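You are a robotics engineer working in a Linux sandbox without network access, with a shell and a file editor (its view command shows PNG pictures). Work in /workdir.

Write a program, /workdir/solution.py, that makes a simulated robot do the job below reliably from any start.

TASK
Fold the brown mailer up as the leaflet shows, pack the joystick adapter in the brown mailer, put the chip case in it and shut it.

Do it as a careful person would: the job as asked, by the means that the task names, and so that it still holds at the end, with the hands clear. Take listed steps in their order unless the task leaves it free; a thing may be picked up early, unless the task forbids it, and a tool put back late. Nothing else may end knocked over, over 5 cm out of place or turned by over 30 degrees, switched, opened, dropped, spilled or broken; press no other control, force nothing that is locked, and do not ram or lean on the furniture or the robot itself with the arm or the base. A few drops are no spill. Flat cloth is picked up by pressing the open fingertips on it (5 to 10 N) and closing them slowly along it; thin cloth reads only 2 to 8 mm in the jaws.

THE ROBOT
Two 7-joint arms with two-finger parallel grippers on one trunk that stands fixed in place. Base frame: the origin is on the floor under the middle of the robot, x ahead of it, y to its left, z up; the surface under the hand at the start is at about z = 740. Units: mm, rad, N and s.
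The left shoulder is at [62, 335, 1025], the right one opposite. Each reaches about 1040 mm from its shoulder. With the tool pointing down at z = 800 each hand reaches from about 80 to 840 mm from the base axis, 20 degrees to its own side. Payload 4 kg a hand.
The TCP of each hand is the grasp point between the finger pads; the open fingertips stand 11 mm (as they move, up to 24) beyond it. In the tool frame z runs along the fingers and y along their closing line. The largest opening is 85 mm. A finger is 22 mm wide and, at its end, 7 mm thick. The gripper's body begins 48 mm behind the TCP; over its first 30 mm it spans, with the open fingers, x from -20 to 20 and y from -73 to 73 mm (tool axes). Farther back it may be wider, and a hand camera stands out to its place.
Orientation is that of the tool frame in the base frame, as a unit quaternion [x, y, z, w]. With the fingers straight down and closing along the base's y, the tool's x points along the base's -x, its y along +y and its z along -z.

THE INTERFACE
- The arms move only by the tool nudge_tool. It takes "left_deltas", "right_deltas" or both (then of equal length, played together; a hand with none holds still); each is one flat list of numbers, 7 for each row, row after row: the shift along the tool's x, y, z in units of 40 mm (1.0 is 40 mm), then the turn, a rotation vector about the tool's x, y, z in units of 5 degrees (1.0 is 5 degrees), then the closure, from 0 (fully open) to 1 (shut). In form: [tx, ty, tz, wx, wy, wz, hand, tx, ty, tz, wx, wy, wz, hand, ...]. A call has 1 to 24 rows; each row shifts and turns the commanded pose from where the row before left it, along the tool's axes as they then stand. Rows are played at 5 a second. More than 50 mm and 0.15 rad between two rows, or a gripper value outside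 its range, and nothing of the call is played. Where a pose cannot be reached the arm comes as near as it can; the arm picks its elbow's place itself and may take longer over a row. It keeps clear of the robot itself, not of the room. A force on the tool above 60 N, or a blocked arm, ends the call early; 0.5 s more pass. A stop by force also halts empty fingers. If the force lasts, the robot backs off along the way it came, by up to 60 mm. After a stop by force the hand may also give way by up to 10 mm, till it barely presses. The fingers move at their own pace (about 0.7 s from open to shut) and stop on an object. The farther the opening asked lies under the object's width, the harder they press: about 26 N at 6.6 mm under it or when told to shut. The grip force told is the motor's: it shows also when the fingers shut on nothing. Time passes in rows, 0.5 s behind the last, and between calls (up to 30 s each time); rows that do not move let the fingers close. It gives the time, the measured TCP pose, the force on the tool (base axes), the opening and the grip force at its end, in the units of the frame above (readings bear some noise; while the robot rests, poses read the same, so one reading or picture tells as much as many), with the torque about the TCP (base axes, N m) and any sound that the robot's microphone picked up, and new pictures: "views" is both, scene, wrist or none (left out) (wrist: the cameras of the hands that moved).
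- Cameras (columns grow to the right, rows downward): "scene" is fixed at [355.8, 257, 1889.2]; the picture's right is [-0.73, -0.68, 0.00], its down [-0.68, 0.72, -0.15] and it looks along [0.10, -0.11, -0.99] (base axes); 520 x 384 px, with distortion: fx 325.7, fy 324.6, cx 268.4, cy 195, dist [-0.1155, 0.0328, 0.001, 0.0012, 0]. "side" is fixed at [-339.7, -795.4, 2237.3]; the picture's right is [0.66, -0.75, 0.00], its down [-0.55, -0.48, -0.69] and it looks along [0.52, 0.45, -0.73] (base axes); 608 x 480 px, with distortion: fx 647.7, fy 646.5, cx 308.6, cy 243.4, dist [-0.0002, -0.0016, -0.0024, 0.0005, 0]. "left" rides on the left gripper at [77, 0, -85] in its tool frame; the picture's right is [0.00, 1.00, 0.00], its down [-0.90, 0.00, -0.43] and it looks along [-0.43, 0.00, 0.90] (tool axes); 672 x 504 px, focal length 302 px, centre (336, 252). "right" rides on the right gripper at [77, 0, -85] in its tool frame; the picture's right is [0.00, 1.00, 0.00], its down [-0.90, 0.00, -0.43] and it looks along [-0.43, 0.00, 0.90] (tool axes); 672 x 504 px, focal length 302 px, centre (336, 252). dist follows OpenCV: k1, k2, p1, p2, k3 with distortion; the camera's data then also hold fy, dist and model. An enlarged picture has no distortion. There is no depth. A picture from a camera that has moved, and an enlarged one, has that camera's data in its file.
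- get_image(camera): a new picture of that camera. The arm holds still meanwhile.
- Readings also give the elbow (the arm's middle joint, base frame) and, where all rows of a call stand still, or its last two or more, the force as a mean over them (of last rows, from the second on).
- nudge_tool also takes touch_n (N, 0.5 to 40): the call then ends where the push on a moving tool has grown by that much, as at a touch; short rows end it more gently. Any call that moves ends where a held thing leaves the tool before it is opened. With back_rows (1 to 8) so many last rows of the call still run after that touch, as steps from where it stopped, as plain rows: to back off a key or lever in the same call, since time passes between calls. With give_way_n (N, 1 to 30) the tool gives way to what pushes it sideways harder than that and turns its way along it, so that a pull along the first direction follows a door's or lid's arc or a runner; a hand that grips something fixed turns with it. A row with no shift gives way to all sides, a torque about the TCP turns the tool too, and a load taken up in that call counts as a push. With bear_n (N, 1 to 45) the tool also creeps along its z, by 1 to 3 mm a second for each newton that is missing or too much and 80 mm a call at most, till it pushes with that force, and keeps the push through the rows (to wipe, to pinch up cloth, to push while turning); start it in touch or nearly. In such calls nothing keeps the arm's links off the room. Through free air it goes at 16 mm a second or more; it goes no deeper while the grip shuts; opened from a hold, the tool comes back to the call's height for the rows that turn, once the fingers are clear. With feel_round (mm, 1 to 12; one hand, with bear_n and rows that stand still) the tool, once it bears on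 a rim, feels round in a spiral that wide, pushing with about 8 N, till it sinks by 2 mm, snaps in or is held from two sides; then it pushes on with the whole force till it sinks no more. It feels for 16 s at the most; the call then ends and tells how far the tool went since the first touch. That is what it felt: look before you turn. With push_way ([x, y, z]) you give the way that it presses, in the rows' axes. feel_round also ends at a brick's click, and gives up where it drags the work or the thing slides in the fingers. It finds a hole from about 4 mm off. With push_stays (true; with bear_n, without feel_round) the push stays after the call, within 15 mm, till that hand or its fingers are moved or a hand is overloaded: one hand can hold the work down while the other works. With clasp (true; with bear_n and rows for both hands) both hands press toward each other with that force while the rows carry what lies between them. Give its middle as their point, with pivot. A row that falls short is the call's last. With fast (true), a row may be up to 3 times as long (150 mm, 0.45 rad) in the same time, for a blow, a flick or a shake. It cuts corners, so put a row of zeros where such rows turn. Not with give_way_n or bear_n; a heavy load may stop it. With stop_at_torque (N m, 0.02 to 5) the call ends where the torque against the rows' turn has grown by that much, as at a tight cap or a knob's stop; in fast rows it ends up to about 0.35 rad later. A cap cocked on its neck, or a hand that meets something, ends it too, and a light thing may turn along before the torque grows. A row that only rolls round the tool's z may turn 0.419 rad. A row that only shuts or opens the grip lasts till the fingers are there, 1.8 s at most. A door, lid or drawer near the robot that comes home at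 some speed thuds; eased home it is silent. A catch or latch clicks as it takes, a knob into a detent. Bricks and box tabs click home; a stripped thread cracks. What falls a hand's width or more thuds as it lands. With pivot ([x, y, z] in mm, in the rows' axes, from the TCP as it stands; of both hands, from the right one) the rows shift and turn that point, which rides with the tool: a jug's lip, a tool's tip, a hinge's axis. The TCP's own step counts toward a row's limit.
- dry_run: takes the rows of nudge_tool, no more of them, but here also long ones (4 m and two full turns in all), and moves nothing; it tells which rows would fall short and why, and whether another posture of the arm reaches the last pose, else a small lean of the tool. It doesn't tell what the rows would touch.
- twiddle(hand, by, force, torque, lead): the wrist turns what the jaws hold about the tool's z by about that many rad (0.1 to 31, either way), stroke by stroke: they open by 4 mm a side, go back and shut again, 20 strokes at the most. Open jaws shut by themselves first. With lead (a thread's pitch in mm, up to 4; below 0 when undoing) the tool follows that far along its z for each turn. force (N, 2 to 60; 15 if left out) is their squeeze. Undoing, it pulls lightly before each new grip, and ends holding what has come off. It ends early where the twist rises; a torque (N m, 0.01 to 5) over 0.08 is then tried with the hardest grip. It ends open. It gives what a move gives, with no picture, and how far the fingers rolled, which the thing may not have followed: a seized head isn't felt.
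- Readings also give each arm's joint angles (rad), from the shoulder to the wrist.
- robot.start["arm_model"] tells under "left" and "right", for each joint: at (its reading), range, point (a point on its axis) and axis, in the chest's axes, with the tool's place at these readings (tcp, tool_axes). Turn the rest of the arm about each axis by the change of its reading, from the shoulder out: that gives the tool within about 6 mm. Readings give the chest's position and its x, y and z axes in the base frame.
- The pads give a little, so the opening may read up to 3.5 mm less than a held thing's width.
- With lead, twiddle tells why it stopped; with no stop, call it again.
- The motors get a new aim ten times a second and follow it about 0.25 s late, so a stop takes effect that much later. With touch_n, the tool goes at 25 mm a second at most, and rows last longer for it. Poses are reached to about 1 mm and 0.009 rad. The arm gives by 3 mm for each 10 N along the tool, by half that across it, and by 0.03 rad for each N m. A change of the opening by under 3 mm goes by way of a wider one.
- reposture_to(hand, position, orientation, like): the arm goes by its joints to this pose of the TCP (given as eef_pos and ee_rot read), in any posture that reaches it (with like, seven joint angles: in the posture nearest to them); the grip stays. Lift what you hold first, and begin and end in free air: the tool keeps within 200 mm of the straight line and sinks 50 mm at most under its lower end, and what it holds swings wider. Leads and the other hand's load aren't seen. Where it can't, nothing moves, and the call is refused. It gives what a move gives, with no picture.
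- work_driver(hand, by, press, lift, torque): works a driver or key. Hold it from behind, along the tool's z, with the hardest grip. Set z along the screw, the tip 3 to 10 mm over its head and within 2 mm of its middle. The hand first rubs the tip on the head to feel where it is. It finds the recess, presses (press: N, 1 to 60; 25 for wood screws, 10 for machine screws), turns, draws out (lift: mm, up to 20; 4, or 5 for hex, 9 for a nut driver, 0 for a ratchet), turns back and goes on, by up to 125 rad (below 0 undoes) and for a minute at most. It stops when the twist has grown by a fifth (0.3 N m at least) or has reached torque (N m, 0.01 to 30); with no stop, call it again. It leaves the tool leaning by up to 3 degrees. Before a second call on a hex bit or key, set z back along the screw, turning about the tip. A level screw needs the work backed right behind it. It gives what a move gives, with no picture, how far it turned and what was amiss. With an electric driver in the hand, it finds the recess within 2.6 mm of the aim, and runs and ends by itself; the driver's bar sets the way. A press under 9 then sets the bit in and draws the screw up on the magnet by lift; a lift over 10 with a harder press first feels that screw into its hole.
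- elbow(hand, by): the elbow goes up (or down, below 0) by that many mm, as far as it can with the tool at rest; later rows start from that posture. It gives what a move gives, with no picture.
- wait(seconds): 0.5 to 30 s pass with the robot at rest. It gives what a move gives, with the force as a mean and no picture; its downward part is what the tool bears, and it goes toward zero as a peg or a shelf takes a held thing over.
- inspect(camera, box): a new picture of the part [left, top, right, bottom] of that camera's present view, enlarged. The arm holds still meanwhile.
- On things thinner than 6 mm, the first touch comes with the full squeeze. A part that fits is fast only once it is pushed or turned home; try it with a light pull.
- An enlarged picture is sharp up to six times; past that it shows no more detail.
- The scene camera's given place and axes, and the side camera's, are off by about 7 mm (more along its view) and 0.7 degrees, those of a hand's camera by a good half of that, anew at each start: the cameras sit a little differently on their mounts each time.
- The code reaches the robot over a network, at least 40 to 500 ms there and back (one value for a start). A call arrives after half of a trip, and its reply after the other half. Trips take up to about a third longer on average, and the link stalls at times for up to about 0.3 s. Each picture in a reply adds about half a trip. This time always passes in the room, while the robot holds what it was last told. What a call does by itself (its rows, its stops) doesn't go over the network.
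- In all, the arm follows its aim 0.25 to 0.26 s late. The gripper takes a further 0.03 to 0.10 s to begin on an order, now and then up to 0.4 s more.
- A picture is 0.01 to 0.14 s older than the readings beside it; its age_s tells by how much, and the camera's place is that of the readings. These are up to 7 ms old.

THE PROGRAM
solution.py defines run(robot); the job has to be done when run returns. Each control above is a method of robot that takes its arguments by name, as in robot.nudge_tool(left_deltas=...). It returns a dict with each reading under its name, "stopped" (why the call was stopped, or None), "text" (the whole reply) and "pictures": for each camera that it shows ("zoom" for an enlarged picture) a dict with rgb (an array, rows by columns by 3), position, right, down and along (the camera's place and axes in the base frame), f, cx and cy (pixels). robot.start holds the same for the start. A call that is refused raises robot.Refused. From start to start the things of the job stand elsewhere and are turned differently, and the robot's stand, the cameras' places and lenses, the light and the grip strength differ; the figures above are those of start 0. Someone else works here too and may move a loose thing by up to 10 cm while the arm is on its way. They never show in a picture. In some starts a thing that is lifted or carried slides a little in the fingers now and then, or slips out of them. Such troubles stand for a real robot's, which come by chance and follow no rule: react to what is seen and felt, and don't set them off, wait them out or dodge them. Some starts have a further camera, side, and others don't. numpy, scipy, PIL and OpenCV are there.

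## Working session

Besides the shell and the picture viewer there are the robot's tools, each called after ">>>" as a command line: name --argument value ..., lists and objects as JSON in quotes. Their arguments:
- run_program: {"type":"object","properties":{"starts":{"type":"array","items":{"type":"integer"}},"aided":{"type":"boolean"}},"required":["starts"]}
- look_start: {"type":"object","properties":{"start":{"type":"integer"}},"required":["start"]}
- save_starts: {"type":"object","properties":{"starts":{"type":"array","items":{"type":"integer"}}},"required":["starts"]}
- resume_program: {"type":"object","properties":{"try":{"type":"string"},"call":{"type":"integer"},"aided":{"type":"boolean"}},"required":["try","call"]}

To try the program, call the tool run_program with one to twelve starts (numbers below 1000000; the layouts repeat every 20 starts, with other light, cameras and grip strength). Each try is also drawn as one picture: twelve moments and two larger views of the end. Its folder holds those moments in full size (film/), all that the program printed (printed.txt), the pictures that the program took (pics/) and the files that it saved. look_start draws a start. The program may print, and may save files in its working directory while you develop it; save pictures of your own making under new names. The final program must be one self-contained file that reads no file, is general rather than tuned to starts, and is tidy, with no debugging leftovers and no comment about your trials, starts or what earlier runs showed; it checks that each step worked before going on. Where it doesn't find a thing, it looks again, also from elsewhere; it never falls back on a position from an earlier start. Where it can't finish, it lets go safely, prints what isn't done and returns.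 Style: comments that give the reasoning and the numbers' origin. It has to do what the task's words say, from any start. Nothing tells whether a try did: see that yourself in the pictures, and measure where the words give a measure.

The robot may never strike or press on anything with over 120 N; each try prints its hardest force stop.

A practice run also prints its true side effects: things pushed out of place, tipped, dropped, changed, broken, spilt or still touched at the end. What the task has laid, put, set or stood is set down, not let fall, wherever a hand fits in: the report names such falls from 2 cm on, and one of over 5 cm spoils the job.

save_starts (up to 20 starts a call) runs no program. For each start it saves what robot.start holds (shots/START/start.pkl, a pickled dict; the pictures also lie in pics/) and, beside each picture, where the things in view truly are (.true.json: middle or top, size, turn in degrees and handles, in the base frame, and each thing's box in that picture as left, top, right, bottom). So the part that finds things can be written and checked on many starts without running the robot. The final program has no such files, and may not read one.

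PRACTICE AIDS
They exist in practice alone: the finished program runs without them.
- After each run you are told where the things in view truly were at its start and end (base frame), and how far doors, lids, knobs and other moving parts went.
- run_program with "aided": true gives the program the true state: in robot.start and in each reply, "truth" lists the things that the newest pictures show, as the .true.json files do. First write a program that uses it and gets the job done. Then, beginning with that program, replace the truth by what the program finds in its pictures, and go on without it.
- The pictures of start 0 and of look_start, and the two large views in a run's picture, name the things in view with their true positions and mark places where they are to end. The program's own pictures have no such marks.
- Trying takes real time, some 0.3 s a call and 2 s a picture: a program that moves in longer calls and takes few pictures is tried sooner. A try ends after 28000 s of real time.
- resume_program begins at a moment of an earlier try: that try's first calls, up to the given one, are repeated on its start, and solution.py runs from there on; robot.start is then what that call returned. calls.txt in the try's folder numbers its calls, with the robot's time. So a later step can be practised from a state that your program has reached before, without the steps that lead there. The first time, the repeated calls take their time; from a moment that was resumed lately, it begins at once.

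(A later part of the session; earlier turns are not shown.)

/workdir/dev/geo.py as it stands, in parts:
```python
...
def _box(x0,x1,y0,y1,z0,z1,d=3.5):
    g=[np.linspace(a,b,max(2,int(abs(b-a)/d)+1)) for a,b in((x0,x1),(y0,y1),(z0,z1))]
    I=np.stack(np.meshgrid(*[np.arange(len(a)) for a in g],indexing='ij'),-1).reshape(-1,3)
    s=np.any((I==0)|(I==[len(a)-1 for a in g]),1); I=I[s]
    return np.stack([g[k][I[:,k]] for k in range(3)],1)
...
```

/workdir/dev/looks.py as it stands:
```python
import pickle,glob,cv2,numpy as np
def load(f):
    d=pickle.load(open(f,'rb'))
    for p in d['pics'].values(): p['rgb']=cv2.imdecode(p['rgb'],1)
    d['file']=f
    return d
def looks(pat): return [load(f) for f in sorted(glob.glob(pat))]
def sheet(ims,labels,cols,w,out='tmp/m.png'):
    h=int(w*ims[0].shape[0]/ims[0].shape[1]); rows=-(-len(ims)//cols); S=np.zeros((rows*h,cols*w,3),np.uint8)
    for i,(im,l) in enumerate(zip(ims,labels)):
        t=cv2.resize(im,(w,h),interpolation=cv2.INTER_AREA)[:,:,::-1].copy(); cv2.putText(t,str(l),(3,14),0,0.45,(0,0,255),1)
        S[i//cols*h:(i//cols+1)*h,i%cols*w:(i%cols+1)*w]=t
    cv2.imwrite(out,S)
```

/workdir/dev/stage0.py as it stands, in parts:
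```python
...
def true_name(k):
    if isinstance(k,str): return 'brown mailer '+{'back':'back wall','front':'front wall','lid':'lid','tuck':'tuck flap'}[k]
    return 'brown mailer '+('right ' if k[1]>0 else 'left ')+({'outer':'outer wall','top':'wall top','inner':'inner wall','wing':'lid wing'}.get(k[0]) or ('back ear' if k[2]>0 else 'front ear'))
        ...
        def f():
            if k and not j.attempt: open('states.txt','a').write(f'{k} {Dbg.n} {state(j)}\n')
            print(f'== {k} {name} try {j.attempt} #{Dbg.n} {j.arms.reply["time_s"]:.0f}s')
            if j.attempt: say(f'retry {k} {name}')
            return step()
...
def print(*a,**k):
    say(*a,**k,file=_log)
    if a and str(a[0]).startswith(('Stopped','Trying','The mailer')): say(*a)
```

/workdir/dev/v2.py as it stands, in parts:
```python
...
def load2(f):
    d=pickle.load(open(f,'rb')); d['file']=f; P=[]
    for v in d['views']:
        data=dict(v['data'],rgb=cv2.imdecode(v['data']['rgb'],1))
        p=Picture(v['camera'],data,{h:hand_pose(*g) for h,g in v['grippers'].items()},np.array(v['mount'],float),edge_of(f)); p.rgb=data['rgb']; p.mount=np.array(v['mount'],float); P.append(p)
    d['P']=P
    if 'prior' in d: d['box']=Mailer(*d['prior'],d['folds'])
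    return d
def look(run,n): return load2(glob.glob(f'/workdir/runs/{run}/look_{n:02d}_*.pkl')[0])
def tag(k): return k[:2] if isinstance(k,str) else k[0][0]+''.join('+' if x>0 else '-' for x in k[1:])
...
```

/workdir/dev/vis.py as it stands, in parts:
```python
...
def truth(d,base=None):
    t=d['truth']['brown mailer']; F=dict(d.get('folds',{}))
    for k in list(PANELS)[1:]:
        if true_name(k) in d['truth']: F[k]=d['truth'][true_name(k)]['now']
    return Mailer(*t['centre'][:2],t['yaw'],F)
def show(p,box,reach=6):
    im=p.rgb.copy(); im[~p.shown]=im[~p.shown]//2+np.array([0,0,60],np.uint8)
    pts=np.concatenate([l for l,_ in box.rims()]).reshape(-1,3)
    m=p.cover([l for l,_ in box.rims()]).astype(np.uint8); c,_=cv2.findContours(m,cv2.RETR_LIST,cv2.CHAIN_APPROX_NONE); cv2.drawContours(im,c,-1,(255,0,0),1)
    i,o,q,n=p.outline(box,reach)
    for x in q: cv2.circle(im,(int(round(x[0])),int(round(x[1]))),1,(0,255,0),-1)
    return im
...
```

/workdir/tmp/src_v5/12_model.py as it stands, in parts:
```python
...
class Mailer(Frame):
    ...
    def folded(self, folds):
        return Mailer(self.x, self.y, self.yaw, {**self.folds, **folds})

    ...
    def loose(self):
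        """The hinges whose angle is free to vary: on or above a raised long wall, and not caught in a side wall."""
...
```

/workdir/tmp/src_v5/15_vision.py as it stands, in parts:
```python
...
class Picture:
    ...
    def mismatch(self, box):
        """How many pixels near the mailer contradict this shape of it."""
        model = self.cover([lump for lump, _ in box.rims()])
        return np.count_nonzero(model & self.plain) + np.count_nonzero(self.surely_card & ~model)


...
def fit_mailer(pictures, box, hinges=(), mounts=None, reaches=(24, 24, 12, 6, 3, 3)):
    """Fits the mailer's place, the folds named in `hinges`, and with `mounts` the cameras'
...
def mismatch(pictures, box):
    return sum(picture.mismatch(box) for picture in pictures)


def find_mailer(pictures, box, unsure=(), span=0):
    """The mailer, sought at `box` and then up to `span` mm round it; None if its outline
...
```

```bash
cd /workdir && cat dev/v2.py dev/mk.sh dev/resume.py dev/f.sh tmp/lid2.py; cat dev/dbg.py; ls runs | tail -30
```

```text
# offline helpers for the look_NN_*.pkl files of runs >= 047
import sys; sys.path.insert(0,'/workdir/dev')
from vis import *
def load2(f):
    d=pickle.load(open(f,'rb')); d['file']=f; P=[]
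    for v in d['views']:
        data=dict(v['data'],rgb=cv2.imdecode(v['data']['rgb'],1))
        p=Picture(v['camera'],data,{h:hand_pose(*g) for h,g in v['grippers'].items()},np.array(v['mount'],float),edge_of(f)); p.rgb=data['rgb']; p.mount=np.array(v['mount'],float); P.append(p)
    d['P']=P
    if 'prior' in d: d['box']=Mailer(*d['prior'],d['folds'])
    return d
def look(run,n): return load2(glob.glob(f'/workdir/runs/{run}/look_{n:02d}_*.pkl')[0])
def tag(k): return k[:2] if isinstance(k,str) else k[0][0]+''.join('+' if x>0 else '-' for x in k[1:])
def err(b,d):
    t=d['truth'].get('brown mailer')
    return np.r_[Frame(*t['centre'][:2],t['yaw']).into(b.origin)[:2],wrap(b.yaw-t['yaw'])] if t else np.full(3,np.nan)
import os,re
def edge_of(f):
    try: return float(re.search(r"'edge': ([\d.]+)",open(os.path.dirname(f)+'/states.txt').read()).group(1))
    except Exception: return 0
#!/bin/sh
# usage: dev/mk.sh  < run-function   -> solution.py = src + dbg + stdin
cd /workdir; cat src/*.py dev/dbg.py dev/edges.py dev/stage0.py > solution.py; cat >> solution.py; python3 -m py_compile solution.py
# usage: python3 dev/resume.py RUNDIR STEP [LAST] [offset] < extra  -> builds solution.py, prints the call number
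import sys,subprocess
d,k=sys.argv[1],sys.argv[2]; last=sys.argv[3] if len(sys.argv)>3 else 99
l=[l for l in open(f'/workdir/runs/{d}/states.txt') if l.split()[0]==k][0].split(' ',2)
subprocess.run(['sh','dev/mk.sh'],input=f'Dbg.state={l[2]}Dbg.first={k}; Dbg.last={last}; Dbg.n={l[1]}\n'+sys.stdin.read(),text=True,cwd='/workdir'); print('call',l[1])
#!/bin/sh
# filter a log from stdin
sed -E 's/ cpu[0-9.]+//; s/ ey-?[0-9]+//; s/the held thing left the tool; the commanded pose is now the measured one/HELD/; s/ +$//; s/ +/ /g; s/\[ /[/g' | cut -c1-${1:-150}
def tr(arms,label,cams=('side',)):
    Dbg.T={}
    for c in cams: arms.robot.get_image(camera=c)
    g=lambda k:Dbg.T.get(true_name(k),{}).get('now'); t=Dbg.T.get('brown mailer')
    s=' '.join(f'{tag(k)}={g(k):.1f}' for k in ('front','back','lid','tuck') if g(k) is not None)
    if None not in (g('back'),g('lid'),g('tuck')):
        e=180-g('back')-g('lid'); p=lid_point(e,0,LID,0,g('back'))+turn(ALONG,g('tuck')-e)@vec(0,-55,0); s+=f' e={e:.1f} tip{p[1:]}'
    F=Dbg.frame
    print('TR',label,s,t and f"{F.into(t['centre'])[:2]} {wrap(t['yaw']-F.yaw):.1f}",'L',F.into(arms.pose('left').tip),arms.force('left')@F.axes,'R',arms.force('right')@F.axes)
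_mv=Arms.move
def mv(a,paths,step=40,**kw):
    f=sys._getframe(1)
    if f.f_code.co_name=='tuck_in' and Dbg.trace:
        P=paths['right']
        for k in range(3,27,3):
            r=_mv(a,{'right':P[0 if k==3 else k:k+3]},step,**kw); tr(a,f'k{k}')
            if not r: break
        return r
    r=_mv(a,paths,step,**kw)
    if f.f_code.co_name in('press_lid','tuck_in'): tr(a,f.f_code.co_name[:2]+str(len(list(paths.values())[0])))
    return r
Arms.move=mv; Dbg.trace=True
def pop(j):
    arms=j.arms; j.release(); box=j.box; side=-1; hand,holder='right','left'
    steady(arms,box,1)
    def flat(e):
        axes = attitude(0, 90, np.interp(e,(20,60),(0,40)))
        return box.pose(lid_point(e, side * 30, LID - 31, -CARD / 2), axes, 0)
    s=flat(110); arms.go(hand,s.shifted(-75*s.axes[:,2]),250)
    arms.move({hand:[flat(e) for e in range(110,0,-7)]},step=15); arms.wait(5)
    arms.move({hand:[arms.aim[hand].shifted(90*UP)],holder:[arms.aim[holder].shifted(30*UP)]}); tr(arms,'popped')
    j.expect({'lid':54,'tuck':46})

# ---- dev helpers
np.set_printoptions(precision=1,suppress=True,linewidth=200)
class Dbg: frame=ROOM; n=0; T={}; joints=False; quiet=False; both=False
def short(n): return ''.join(w[0] for w in n.split()[2:]) if n.startswith('brown mailer ') else n[:4]
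def note_truth(r,show=True):
    T=r.get('truth') or []
    o=[]
    for t in T:
        Dbg.T[t['name']]=t
        if t['name']=='brown mailer': o.append(f" M{Dbg.frame.into(t['centre'])} y{wrap(t['yaw']-Dbg.frame.yaw):.1f} t{t['tilt']}")
        if 'now' in t and abs(t['now'])>0.9:
            k=short(t['name']); k={'brown mailer left lid wing':'lW','brown mailer right lid wing':'rW'}.get(t['name'],k)
            o.append(k+f"={t['now']:.0f}")
    if show and T and not Dbg.quiet: print('    T',' '.join(sorted(o)))
class Spy:
    def __init__(s,r): s.r=r; s.start=dict(r.start); s.start.setdefault('arm_model',ARM_MODEL); s.Refused=r.Refused; note_truth(r.start,False)
    def __getattr__(s,k):
        def f(**kw):
            r=getattr(s.r,k)(**kw); Dbg.n+=1
            if k in('get_image','inspect'): note_truth(r,False)
            if k=='nudge_tool' and r['stopped']: print(f'#{Dbg.n} STOP',list(kw)[:2],r['stopped'][:200],r['left_ft_force'],r['right_ft_force'])
            if k=='reposture_to': print(f'#{Dbg.n} ~elbow',r['left_elbow'][1],r['right_elbow'][1],r['stopped'] or '')
            return r
        return f
_move=Arms.move; _wait=Arms.wait
import sys
def who():
    f=sys._getframe(3)
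    if f.f_code.co_name=='travel':
        f=f.f_back
        if f.f_code.co_name=='go': f=f.f_back
        return '~'+f.f_code.co_name[:11]
    return f.f_code.co_name[:11]
def _report(a,hands,paths=None):
    F=Dbg.frame
    if Dbg.quiet and not a.reply['stopped']: return
    for h in hands:
        p=a.pose(h); s=''
        if paths:
            g=paths[h][-1]; s=f'd{(p.tip-g.tip)@F.axes} e{np.degrees(Rotation.from_matrix(p.axes.T@g.axes).magnitude()):.0f}'
        q=np.array(a.reply[h+'_joint angles']); lim=np.array([3.05,2.2,3.05,2.53,3.05,2.04,3.05]); near=[f'J{i+1}={q[i]:.2f}' for i in range(7) if abs(q[i])>lim[i]-0.2 or (i==3 and q[i]<0.3)]
        print(f"#{Dbg.n} {who()} {a.reply['time_s']:.0f}s {h[0]} {F.into(p.tip)} {s} F{a.force(h)@F.axes} w{p.width:.1f}",*near,f"ey{a.reply[h+'_elbow'][1]:.0f}",(' '.join(f'{x:.2f}' for x in q) if Dbg.joints else ''),(a.reply['stopped'] or '')[8:100],a.reply.get('heard',''))
def move(a,paths,step=40,**kw):
    try: return _move(a,paths,step,**kw)
    finally: _report(a,list(paths),paths)
def wait(a,t): _wait(a,t); _report(a,HANDS)
Arms.move=move; Arms.wait=wait
def peek(a,cam='side'):
    return a.robot.get_image(camera=cam)
def true_frame(a,cam='scene',name='brown mailer'):
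    Dbg.T.pop(name,None)
    for c in (cam,'side','left','right'):
        peek(a,c)
        if name in Dbg.T: break
    t=Dbg.T[name]; f=Frame(t['centre'][0],t['centre'][1],t['yaw'])
    if name=='brown mailer': Dbg.frame=f
    return f
def variant(a,opts):
    t=Dbg.T['brown mailer']['centre']; L=list(EDGES); k=min(range(20),key=lambda i:np.hypot(L[i][0]-t[0],L[i][1]-t[1]))
    v=opts.get(k,list(opts.values())[0]); print('variant',v); return v
def quiet(q): Dbg.quiet=q
ARM_MODEL={'left': {'at': [0.59481, 0.55536, 1.00932, 1.44374, -0.47037, 1.39871, -2.71626], 'range': [[-3.05433, 3.05433], [-2.19911, 2.19911], [-3.05433, 3.05433], [0.03491, 2.53073], [-3.05433, 3.05433], [-2.04204, 2.04204], [-3.05433, 3.05433]], 'point': [[60.0, 330.0, -128.4], [63.0, 334.5, 0.0], [158.5, 277.6, 178.8], [252.2, 210.0, 354.7], [441.2, 289.4, 316.3], [536.3, 332.3, 298.2], [536.5, 332.1, 130.7]], 'axis': [[0.0, 0.0, -1.0], [0.5603, 0.8283, 0.0], [0.4367, -0.2954, 0.8497], [-0.2974, 0.844, 0.4463], [0.8975, 0.4065, -0.1707], [-0.4126, 0.9109, -0.0002], [0.0006, 0.0, -1.0]], 'slides': [False, False, False, False, False, False, False], 'tcp': [536.6, 332.1, -11.3], 'tool_axes': [[-1.0, 0.0, -0.0006], [0.0, 1.0, 0.0], [0.0006, 0.0, -1.0]]}, 'right': {'at': [0.19321, 0.59498, -0.48398, 1.19398, 0.26721, 1.41354, 2.49512], 'range': [[-3.05433, 3.05433], [-2.19911, 2.19911], [-3.05433, 3.05433], [0.03491, 2.53073], [-3.05433, 3.05433], [-2.04204, 2.04204], [-3.05433, 3.05433]], 'point': [[60.0, -330.0, -128.4], [61.0, -335.3, 0.0], [178.0, -318.9, 174.2], [290.2, -291.2, 350.1], [451.0, -162.1, 319.1], [534.4, -98.9, 302.5], [534.4, -98.8, 135.1]], 'axis': [[0.0, 0.0, 1.0], [-0.192, 0.9814, 0.0], [-0.5501, -0.1076, -0.8281], [-0.548, 0.7948, 0.2608], [-0.7883, -0.595, 0.1566], [-0.6024, 0.7982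, -0.0001], [-0.0001, 0.0, 1.0]], 'slides': [False, False, False, False, False, False, False], 'tcp': [534.4, -98.8, -7.0], 'tool_axes': [[-1.0, 0.0, -0.0001], [0.0, 1.0, 0.0], [0.0001, 0.0, -1.0]]}}
_log=open('log.txt','w',buffering=1); say=print
def print(*a,**k): say(*a,**k,file=_log)
_find_blank=Eyes.find_blank
def find_blank(e,pictures,near=None):
    b=_find_blank(e,pictures,near); store('blank',pictures,near=near and (near.x,near.y,near.yaw))
    if b: Dbg.frame=b
    print(f'@{Dbg.looks} blank',b and f'{b.x:.0f},{b.y:.0f},{b.yaw:.1f} s{b.share:.2f} {against(b)}'); Dbg.T={k:v for k,v in Dbg.T.items() if 'mailer' not in k}
    return b
Eyes.find_blank=find_blank
044_start16
046_start0
046_start11
046_start13
046_start5
046_start9
047_start0
047_start11
047_start13
047_start15
047_start4
047_start7
048_start4
049_start4
050_start4
051_start4
052_start0
052_start1
052_start10
052_start2
052_start3
052_start5
052_start6
052_start7
052_start8
052_start9
053_start4
054_start4
055_start4
056_start4
```

```bash
cd /workdir && cat dev/vis.py dev/stage0.py; grep -E "^TR|STOP|RESULT|^@|^==" runs/056_start4/log.txt | sh dev/f.sh; ls runs/056_start4
```

```text
import sys,json,time; sys.path.insert(0,'/workdir/dev')
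from looks import *
for _f in sorted(glob.glob('/workdir/src/*.py')): exec(compile(open(_f).read(),_f,'exec'))
np.set_printoptions(precision=1,suppress=True,linewidth=200)
def true_name(k):
    if isinstance(k,str): return 'brown mailer '+{'back':'back wall','front':'front wall','lid':'lid','tuck':'tuck flap'}[k]
    return 'brown mailer '+('right ' if k[1]>0 else 'left ')+({'outer':'outer wall','top':'wall top','inner':'inner wall','wing':'lid wing'}.get(k[0]) or ('back ear' if k[2]>0 else 'front ear'))
def hand_pose(tcp,rot,w):
    A=Rotation.from_quat(rot).as_matrix(); w=min(max(w,0),85); return Pose(np.array(tcp)+A[:,2]*tip_reach(w),A,w)
def pics(d):
    G=d.get('grippers') or {h:(p['tcp'],p['rot'],p['width']) for h,p in d['pics'].items()}
    G={h:hand_pose(*g) for h,g in G.items()}; o=[]
    for h,p in d['pics'].items(): q=Picture(h,p,G,np.zeros(6),0); q.rgb=p['rgb']; o.append(q)
    return o
def truth(d,base=None):
    t=d['truth']['brown mailer']; F=dict(d.get('folds',{}))
    for k in list(PANELS)[1:]:
        if true_name(k) in d['truth']: F[k]=d['truth'][true_name(k)]['now']
    return Mailer(*t['centre'][:2],t['yaw'],F)
def show(p,box,reach=6):
    im=p.rgb.copy(); im[~p.shown]=im[~p.shown]//2+np.array([0,0,60],np.uint8)
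    pts=np.concatenate([l for l,_ in box.rims()]).reshape(-1,3)
    m=p.cover([l for l,_ in box.rims()]).astype(np.uint8); c,_=cv2.findContours(m,cv2.RETR_LIST,cv2.CHAIN_APPROX_NONE); cv2.drawContours(im,c,-1,(255,0,0),1)
    i,o,q,n=p.outline(box,reach)
    for x in q: cv2.circle(im,(int(round(x[0])),int(round(x[1]))),1,(0,255,0),-1)
    return im
def shot(n):
    s=pickle.load(open(f'/workdir/shots/{n}/start.pkl','rb'))
    T={t['name']:t for f in glob.glob(f'/workdir/shots/{n}/pics/*.true.json') for t in json.load(open(f))['things']}
    return dict(pics=s['pictures'],truth=T,grippers={h:(s[h+'_eef_pos'],s[h+'_ee_rot'],s[h+'_width']) for h in HANDS})
def fake(pose,others={},hand='left'):
    A=pose.axes; d=dict(position=pose.tcp+A@vec(77,0,-85),right=A@vec(0,1,0),down=A@vec(-.903,0,-.4295),along=A@vec(-.4295,0,.903),f=302.3,cx=336,cy=252,rgb=np.full((504,672,3),170,np.uint8))
    p=Picture(hand,d,{hand:pose,**others}); p.rgb=d['rgb']; return p
def paint(p,box):
    rgb=np.full((504,672,3),(200,196,185),np.uint8); R=box.rims()
    for l,_ in sorted(R,key=lambda r:-np.linalg.norm(r[0].mean((0,1))-p.position)):
        m=p.cover([l]); rgb[m]=(170,140,103); c,_=cv2.findContours(m.astype('u1'),cv2.RETR_LIST,cv2.CHAIN_APPROX_NONE); cv2.drawContours(rgb,c,-1,(150,123,90),1)
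    return rgb
def info(pose,box,others,H):
    p=fake(pose,others); rgb=paint(p,box); A=pose.axes
    p=Picture('left',dict(position=p.position,right=p.axes[0],down=p.axes[1],along=p.axes[2],f=302.3,cx=336,cy=252,rgb=rgb),{'left':pose,**others}); p.rgb=rgb
    i,o,q,n=p.outline(box,3)
    f=lambda b:(p.project(np.concatenate([l for l,_ in b.rims()]).reshape(-1,3)[i])*o).sum(1)
    J=[f(Mailer(box.x+1,box.y,box.yaw,box.folds)),f(Mailer(box.x,box.y+1,box.yaw,box.folds)),f(Mailer(box.x,box.y,box.yaw+1,box.folds))]+[f(box.folded({k:box.folds[k]+1})) for k in H]
    J=(np.array(J)-f(box)).T; C=np.linalg.inv(J.T@J/4+np.diag(1/np.r_[30,30,10,[10]*len(H)]**2.))
    return p,np.sqrt(np.diag(C))
import pickle,time,traceback
def true_name(k):
    if isinstance(k,str): return 'brown mailer '+{'back':'back wall','front':'front wall','lid':'lid','tuck':'tuck flap'}[k]
    return 'brown mailer '+('right ' if k[1]>0 else 'left ')+({'outer':'outer wall','top':'wall top','inner':'inner wall','wing':'lid wing'}.get(k[0]) or ('back ear' if k[2]>0 else 'front ear'))
def tag(k): return k[:2] if isinstance(k,str) else k[0][0]+''.join('+' if x>0 else '-' for x in k[1:])
Dbg.looks=0; Dbg.save=True; Dbg.share=0
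_picture=Eyes.picture
def picture(e,camera,data=None):
    data=data or e.arms.robot.get_image(camera=camera)['pictures'][camera]
    p=_picture(e,camera,data); k=e.arms.reply
    p.keep=dict(camera=camera,data=data,mount=e.mounts.get(camera,np.zeros(6)),grippers={h:(k[h+'_eef_pos'],k[h+'_ee_rot'],k[h+'_width']) for h in HANDS})
    return p
Eyes.picture=picture
def store(kind,pictures,**extra):
    Dbg.looks+=1
    if Dbg.save: pickle.dump(dict(tag=kind,views=[dict(p.keep,data=dict(p.keep['data'],rgb=cv2.imencode('.png',p.keep['data']['rgb'])[1])) for p in pictures],truth=dict(Dbg.T),**extra),open(f'look_{Dbg.looks:02d}_{kind}.pkl','wb'))
_find_mailer=find_mailer; _fit=fit_mailer; _find_item=find_item
def fit_mailer(*a,**k):
    b,g=_fit(*a,**k); b.share=g
    if k.get('mounts'): print('  mounts',{c:m for c,m in k['mounts'].items()},f'{g:.2f}',against(b))
    return b,g
def against(b):
    t=Dbg.T.get('brown mailer')
    return f"err{Frame(*t['centre'][:2],t['yaw']).into(b.origin)[:2]} {wrap(b.yaw-t['yaw']):.1f}" if t else ''
def find_mailer(pictures,box,unsure=(),span=0):
    t=time.process_time(); b=_find_mailer(pictures,box,unsure,span)
    store('box',pictures,prior=(box.x,box.y,box.yaw),folds=dict(box.folds),unsure=list(unsure),span=span)
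    if b is None: print(f'@{Dbg.looks} NO MAILER')
    else:
        Dbg.frame=b; T=lambda k:Dbg.T.get(true_name(k),{}).get('now')
        print(f'@{Dbg.looks} {b.x:.0f},{b.y:.0f},{b.yaw:.1f} s{b.share:.2f} cpu{time.process_time()-t:.1f}',against(b),' '.join(f"{tag(k)}={v:.0f}"+(f'/{T(k):.0f}' if T(k) is not None else '') for k,v in b.folds.items() if k in unsure or isinstance(k,str) or (T(k) is not None and abs(T(k)-v)>8)))
    Dbg.T={k:v for k,v in Dbg.T.items() if 'mailer' not in k}
    return b
def find_item(pictures,item,edge,tolerance=12):
    f=_find_item(pictures,item,edge,tolerance); t=Dbg.T.get(item.name)
    if tolerance==12: store('item',pictures,name=item.name,edge=edge)
    print(f'@{Dbg.looks} {item.name[:4]} tol{tolerance}',f and f'{f.x:.0f},{f.y:.0f},{f.yaw:.0f}',t and (t['centre'],t['yaw'],t['tilt']))
    return f
ITEMS={'a':ADAPTER,'c':CHIP_CASE}
def state(j):
    r=lambda x:round(float(x),2); F=lambda f:(r(f.x),r(f.y),r(f.yaw))
    return dict(box=F(j.box),folds={k:r(v) for k,v in j.box.folds.items()},edge=r(j.eyes.edge),holder=j.holder,mounts={c:[r(x) for x in m] for c,m in j.eyes.mounts.items()},
      places={k:F(j.places[i]) for k,i in ITEMS.items()},rooms={s:F(f) for s,f in j.rooms.items()},widths={h:r(j.arms.aim[h].width) for h in HANDS})
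_carry_out=Job.carry_out; _steps=Job.steps; _init=Job.__init__
Dbg.state=None; Dbg.first=0; Dbg.last=99; Dbg.only=None
def init(j,robot):
    _init(j,Spy(robot)); S=Dbg.state
    if S:
        j.box=Mailer(*S['box'],S['folds']); j.eyes.edge=S['edge']; j.holder=S['holder']; j.eyes.mounts={c:np.array(m) for c,m in S['mounts'].items()}; Dbg.frame=j.box
        j.places={ITEMS[k]:Frame(*f) for k,f in S['places'].items()}; j.sides={ADAPTER:1,CHIP_CASE:-1}; j.rooms={s:Frame(*f) for s,f in S['rooms'].items()}
        for h,w in S['widths'].items(): j.arms.resync(h,w)
def steps(j):
    def wrapped(k,name,step):
        def f():
            if k and not j.attempt: open('states.txt','a').write(f'{k} {Dbg.n} {state(j)}\n')
            print(f'== {k} {name} try {j.attempt} #{Dbg.n} {j.arms.reply["time_s"]:.0f}s')
            if j.attempt: say(f'retry {k} {name}')
            return step()
        return name,f
    return [wrapped(k,*s) for k,s in enumerate(_steps(j)) if Dbg.first<=k<=Dbg.last]
Job.__init__=init; Job.steps=steps
def print(*a,**k):
    say(*a,**k,file=_log)
    if a and str(a[0]).startswith(('Stopped','Trying','The mailer')): say(*a)
@1 477,-5,90.1 s0.96 err[-0.2 0.6] 0.1 fr=90/90 ba=90/90 li=-4/-4 tu=55/56
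TR tu27 fr=89.8 li=63.1 tu=109.3 [0.2 -1.6] -0.1 L [97.4 -0.1 60.4] [3.5 4.5 20.6] R [0.7 -2. 3.8]
RESULT -5 3 True
TR lifted fr=89.8 ba=90.0 li=31.6 tu=62.5 e=58.4 tip[-55.7 151.8] [0.2 -1.6] -0.1 L [98.7 0.9 83.5] [0.1 -0. -0.2] R [0.2 -0.3 0.4]
@2 478,-5,90.0 s0.97 err[-0.4 1.2] -0.0 fr=90/90 ba=91/90 li=30/32 tu=65/62
TR tu27 fr=89.8 li=68.3 tu=109.5 [-0.6 -1.2] 0.0 L [97.1 -1.9 60.7] [2.7 3.1 19.9] R [-0.6 -3.4 5.2]
RESULT -3 -3 True
TR lifted fr=89.8 ba=89.9 li=68.5 tu=102.7 e=21.6 tip[-53.7 48.5] [-0.6 -1.2] 0.0 L [99.3 -0.1 85.1] [0.1 0.7 0. ] R [0.2 -0.5 -0.2]
@3 478,-6,89.7 s0.88 err[0.3 0.9] -0.3 fr=90/90 ba=91/90 li=87/68 tu=88/103
== 15 shut the lid try 0 #324 681s
@4 478,-6,89.8 s0.86 err[0.4 1.3] -0.2 fr=90/90 ba=91 li=86/68 tu=89/103
calls.txt
film
film.png
log.txt
look_01_box.pkl
look_02_box.pkl
look_03_box.pkl
look_04_box.pkl
pics
printed.txt
solution.py
states.txt
```

```bash
cd /workdir && cat > tmp/t12.py <<'E'
import sys; sys.path.insert(0,'/workdir/dev')
from v2 import *
d=look('056_start4',3); P=d['P']; T=truth(d)
print(T.folds['lid'],T.folds['tuck'])
b=find_mailer(P,d['box'],d['unsure'],100)
ims=[show(p,b) for p in P]+[show(p,b.folded({'lid':68,'tuck':103})) for p in P]
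cv2.imwrite('tmp/m.png',np.vstack([np.hstack(ims[:2]),np.hstack(ims[2:])])[...,::-1])
for l in (90,85,80,75,70,65,60):
    g=d['box'].folded({'lid':l,'tuck':90+(90-l)*.6}); f,s=fit_mailer(P,g,g.loose())
    print(l,mismatch(P,b.folded({'lid':l,'tuck':90+(90-l)*.6})),'->',f"{f.folds['lid']:.1f} {f.folds['tuck']:.1f} s{s:.2f}",mismatch(P,f))
E
python3 tmp/t12.py
```

```text
68.5 102.7
90 3831 -> 86.7 88.4 s0.88 3831
85 3815 -> 86.7 93.0 s0.87 3861
80 3299 -> 67.9 100.3 s0.97 1466
75 2477 -> 67.9 105.7 s0.98 1338
70 1484 -> 67.8 105.9 s0.98 1355
65 2112 -> 67.8 106.3 s0.97 1373
60 3352 -> 67.8 106.1 s0.98 1339
```

View /workdir/tmp/m.png

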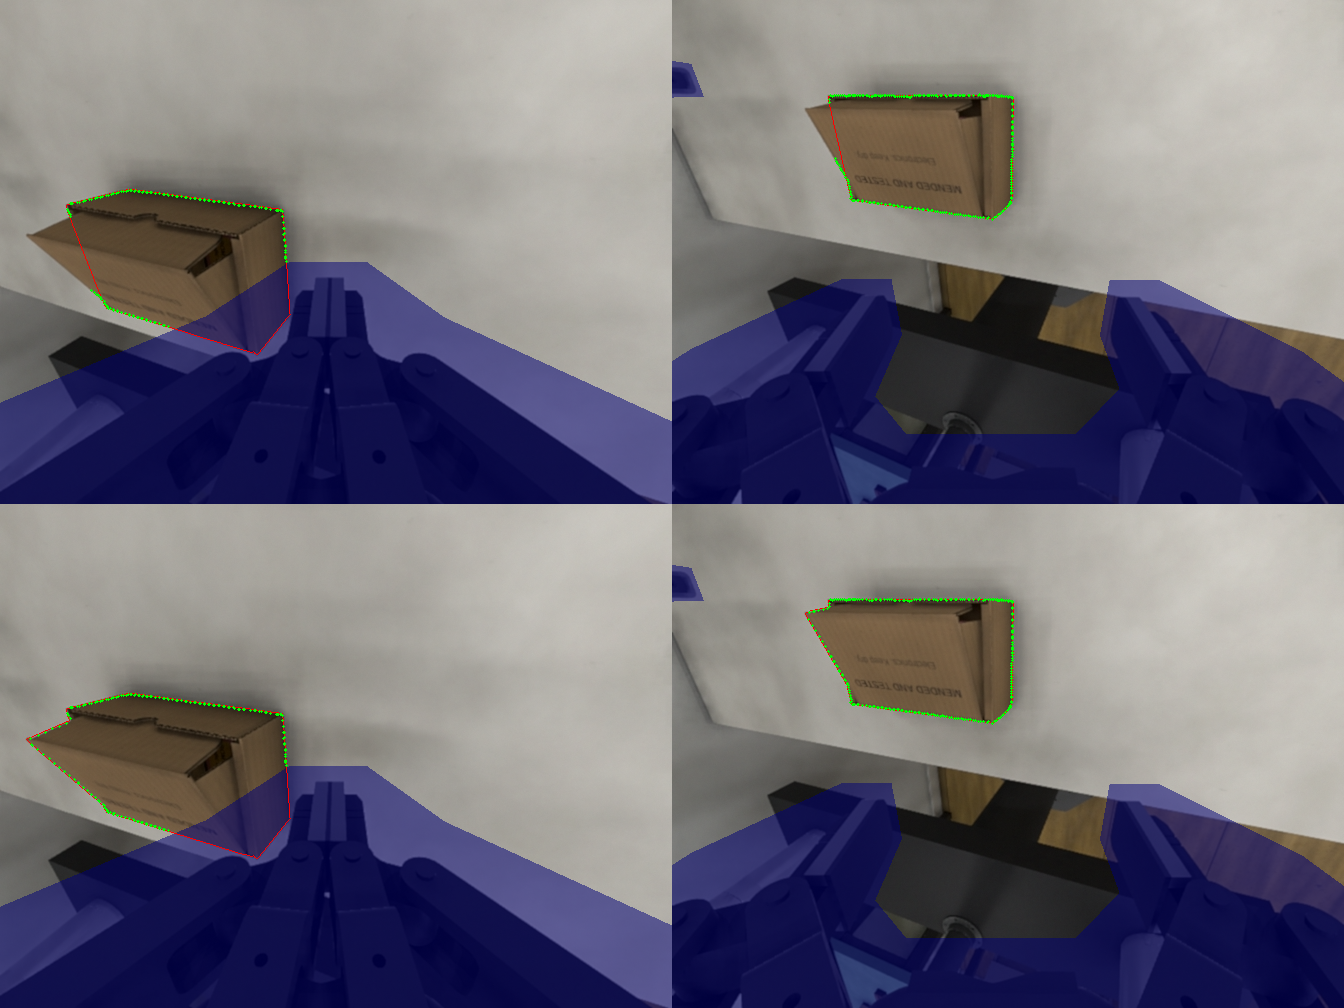

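```bash
cd /workdir && cat > tmp/t12.py <<'E'
import sys; sys.path.insert(0,'/workdir/dev')
from v2 import *
for n in (3,4):
    d=look('056_start4',n); P=d['P']; T=truth(d)
    print(d['unsure'],{tag(k):round(v) for k,v in d['box'].folds.items()})
    b=find_mailer(P,d['box'].folded({'lid':90,'tuck':90}),['lid','tuck'],100); print(b.folds['lid'],b.folds['tuck'],mismatch(P,b))
    g=d['box']; f,s=fit_mailer(P,g,g.loose())
    for name in ('lid','tuck'):
        print(name,[(a,mismatch(P,f.folded({name:a}))) for a in range(-30,136,15)],mismatch(P,f))
E
python3 tmp/t12.py; tail -30 runs/056_start4/solution.py
```

```text
['lid', 'tuck'] {'fr': 90, 'ba': 91, 'li': 90, 'tu': 90, 'e++': 92, 'e+-': 85, 'o+': 90, 't+': 82, 'i+': 98, 'w+': 95, 'e-+': 89, 'e--': 84, 'o-': 90, 't-': 82, 'i-': 98, 'w-': 88}
86.70982042316508 88.41379048796445 3831
lid [(-30, np.int64(25500)), (-15, np.int64(27009)), (0, np.int64(25802)), (15, np.int64(22623)), (30, np.int64(17851)), (45, np.int64(11215)), (60, np.int64(5845)), (75, np.int64(3662)), (90, np.int64(3831)), (105, np.int64(3821)), (120, np.int64(3843)), (135, np.int64(3913))] 3831
tuck [(-30, np.int64(15353)), (-15, np.int64(17764)), (0, np.int64(18597)), (15, np.int64(17895)), (30, np.int64(16115)), (45, np.int64(13405)), (60, np.int64(10128)), (75, np.int64(6570)), (90, np.int64(3831)), (105, np.int64(3831)), (120, np.int64(3831)), (135, np.int64(3831))] 3831
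[] {'fr': 90, 'ba': 91, 'li': 87, 'tu': 88, 'e++': 92, 'e+-': 85, 'o+': 90, 't+': 82, 'i+': 98, 'w+': 95, 'e-+': 89, 'e--': 84, 'o-': 90, 't-': 82, 'i-': 98, 'w-': 88}
86.34239639274041 88.61959101367077 3660
lid [(-30, np.int64(25189)), (-15, np.int64(26730)), (0, np.int64(25506)), (15, np.int64(22267)), (30, np.int64(17522)), (45, np.int64(10751)), (60, np.int64(5558)), (75, np.int64(3515)), (90, np.int64(3670)), (105, np.int64(3664)), (120, np.int64(3688)), (135, np.int64(3769))] 3674
tuck [(-30, np.int64(15395)), (-15, np.int64(17735)), (0, np.int64(18507)), (15, np.int64(17812)), (30, np.int64(15991)), (45, np.int64(13301)), (60, np.int64(10071)), (75, np.int64(6509)), (90, np.int64(3674)), (105, np.int64(3674)), (120, np.int64(3674)), (135, np.int64(3674))] 3674
        P=paths['right']
        for k in range(3,27,3):
            r=_mv(a,{'right':P[0 if k==3 else k:k+3]},step,**kw); tr(a,f'k{k}')
            if not r: break
        return r
    r=_mv(a,paths,step,**kw)
    if f.f_code.co_name in('press_lid','tuck_in'): tr(a,f.f_code.co_name[:2]+str(len(list(paths.values())[0])))
    return r
Arms.move=mv; Dbg.trace=True
def pop(j):
    arms=j.arms; j.release(); box=j.box; side=-1; hand,holder='right','left'
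    steady(arms,box,1)
    def flat(e):
        axes = attitude(0, 90, np.interp(e,(20,60),(0,40)))
        return box.pose(lid_point(e, side * 30, LID - 31, -CARD / 2), axes, 0)
    s=flat(110); arms.go(hand,s.shifted(-75*s.axes[:,2]),250)
    arms.move({hand:[flat(e) for e in range(110,0,-7)]},step=15); arms.wait(5)
    arms.move({hand:[arms.aim[hand].shifted(90*UP)],holder:[arms.aim[holder].shifted(30*UP)]}); tr(arms,'popped')
    j.expect({'lid':54,'tuck':46})
def trial(j,dv,dz=0,dt=0):
    j.release(); j.watch(-1); box=j.box; a=j.arms
    j.expect({'lid':90,'tuck':90})
    steady(a,box,1); wrong=Mailer(*box.out((0,dv,0))[:2],box.yaw,{**box.folds,'tuck':box.folds['tuck']+dt}); wrong.origin=wrong.origin+dz*UP
    ok=tuck_in(a,wrong,-1); print('RESULT',dv,dz,ok)
    a.move({'right':[a.aim['right'].shifted(width=80,rows=2),a.aim['right'].shifted(150*UP,80,rows=9)]}); a.move({'left':[a.aim['left'].shifted(35*UP,rows=3)]}); tr(a,'lifted')
    a.go('left',rest_pose(box,1),100)
def test(j,step):
    Dbg.trace=False
    trial(j,-5,3); trial(j,-3,-3); j.watch(-1); print('RESULT',step())
Job.carry_out=test
```

```bash
cd /workdir && cat > tmp/t12.py <<'E'
import sys; sys.path.insert(0,'/workdir/dev')
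from v2 import *
fs=sorted(f for r in ('047','048','049','05') for f in glob.glob(f'runs/{r}*/look_*_box.pkl'))
for f in fs:
    d=pickle.load(open(f,'rb'))
    if 'lid' in d['unsure'] and d['folds']['lid']>80:
        d=load2(f); P=d['P']; T=d['truth'].get(true_name('lid'),{}).get('now'); U=d['truth'].get(true_name('tuck'),{}).get('now')
        b=find_mailer(P,d['box'].folded({'lid':72,'tuck':102}),['lid','tuck'],100)
        if b is None: print(f,'none',T,U); continue
        print(f[5:24],T,U,f"-> e={180-b.folds['back']-b.folds['lid']:.1f} {b.folds['lid']:.1f} {b.folds['tuck']:.1f}",mismatch(P,b),[int(mismatch(P,b.folded({'lid':a,'tuck':90+(90-a)*.6}))) for a in (90,86,84,82,80)])
E
python3 tmp/t12.py
```

```text
047_start0/look_30_ 53.8 44.5 -> e=35.2 52.7 46.3 1334 [11436, 11441, 11434, 11338, 11125]
047_start0/look_32_ 53.7 52.5 -> e=35.0 52.9 53.5 3237 [12579, 12583, 12582, 12467, 12289]
047_start0/look_34_ 53.9 44.5 -> e=34.9 53.1 44.9 3112 [11951, 11962, 11949, 11853, 11678]
047_start0/look_36_ 53.9 52.7 -> e=35.1 53.4 53.8 3293 [12894, 12904, 12894, 12740, 12530]
047_start13/look_33 91.2 88.4 -> e=3.9 84.7 102.0 1216 [1186, 1192, 1275, 1458, 1808]
047_start15/look_28 91.2 88.4 -> e=3.7 85.2 102.0 2589 [2582, 2586, 2668, 2870, 3181]
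047_start4/look_28_ 53.6 45.7 -> e=35.4 52.2 47.6 1464 [15756, 15774, 15761, 15637, 15397]
047_start4/look_30_ 53.8 52.1 -> e=35.2 52.6 54.0 1445 [16558, 16561, 16554, 16417, 16155]
047_start4/look_32_ 53.8 49.4 -> e=35.1 52.5 51.0 1571 [15841, 15848, 15851, 15729, 15456]
047_start4/look_34_ 54.3 50.7 -> e=35.5 52.8 52.7 1633 [16376, 16385, 16342, 16161, 15862]
049_start4/look_02_ 57.3 -8.4 -> e=47.7 43.9 44.1 2135 [2423, 2434, 2441, 2453, 2457]
049_start4/look_03_ 59.0 -2.9 -> e=33.0 58.6 -7.8 5063 [16376, 15731, 15412, 15063, 14732]
runs/049_start4/look_05_box.pkl none 54.9 -9.5
049_start4/look_06_ 59.1 -4.6 -> e=32.7 60.2 -3.5 5089 [13159, 13159, 13159, 13159, 13114]
049_start4/look_10_ 59.0 -8.9 -> e=1.8 86.9 86.1 10589 [10597, 10580, 10573, 10532, 10483]
050_start4/look_02_ 58.7 -5.6 -> e=41.2 52.1 80.3 5827 [9175, 9173, 9040, 8924, 8780]
051_start4/look_02_ 98.3 80.4 -> e=3.5 91.0 102.0 1517 [1568, 2035, 2388, 2761, 3166]
052_start0/look_32_ 91.1 88.4 -> e=3.8 84.5 102.0 1003 [991, 998, 1027, 1169, 1426]
052_start1/look_30_ 53.4 43.8 -> e=35.6 52.8 44.3 1177 [18954, 18959, 18905, 18702, 18376]
052_start1/look_32_ 55.6 43.9 -> e=33.4 55.2 44.4 1198 [18328, 18332, 18270, 18055, 17728]
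052_start1/look_34_ 56.9 43.8 -> e=32.1 56.4 44.6 1413 [17890, 17895, 17837, 17654, 17329]
052_start1/look_36_ 56.8 43.9 -> e=32.0 55.9 44.3 1373 [17665, 17667, 17648, 17479, 17187]
052_start10/look_31 91.1 88.4 -> e=2.8 85.5 102.0 1367 [1345, 1351, 1424, 1639, 1977]
052_start2/look_34_ 53.0 47.2 -> e=35.8 52.3 49.0 1422 [17048, 17048, 17023, 16877, 16611]
052_start2/look_36_ 91.2 88.4 -> e=3.6 84.9 102.0 1167 [1152, 1165, 1208, 1376, 1637]
052_start3/look_32_ 91.1 88.4 -> e=3.8 84.4 102.0 1248 [1234, 1241, 1260, 1427, 1679]
052_start5/look_29_ 91.1 88.4 -> e=3.3 84.7 102.0 1460 [1462, 1467, 1482, 1652, 1950]
052_start6/look_32_ 53.1 61.8 -> e=35.7 52.1 63.6 1249 [17254, 17254, 17236, 17084, 16808]
052_start6/look_34_ 91.1 88.5 -> e=3.3 85.0 102.0 1171 [1170, 1174, 1211, 1389, 1638]
052_start7/look_32_ 27.5 56.2 -> e=61.7 25.7 58.0 2807 [8311, 8311, 8311, 8399, 8603]
052_start7/look_34_ 91.1 88.4 -> e=3.2 84.8 102.0 1660 [1664, 1660, 1684, 1835, 2117]
052_start8/look_32_ 91.1 88.4 -> e=3.3 85.5 102.0 1237 [1230, 1236, 1320, 1533, 1836]
052_start9/look_30_ 91.1 88.4 -> e=3.1 85.2 102.0 1295 [1294, 1295, 1357, 1575, 1906]
053_start4/look_02_ 4.6 63.9 -> e=80.0 15.8 57.1 3980 [18879, 19597, 20011, 20395, 20789]
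054_start4/look_02_ 4.2 56.2 -> e=84.9 5.2 54.3 3635 [20899, 20908, 20975, 21194, 21492]
055_start4/look_02_ 91.1 88.5 -> e=3.4 84.7 102.0 1385 [1371, 1378, 1408, 1591, 1884]
056_start4/look_02_ 31.6 62.5 -> e=59.0 29.8 64.8 2208 [12451, 12446, 12537, 12713, 12790]
056_start4/look_03_ 68.5 102.7 -> e=21.4 67.8 106.0 1372 [3822, 3836, 3766, 3609, 3339]
```

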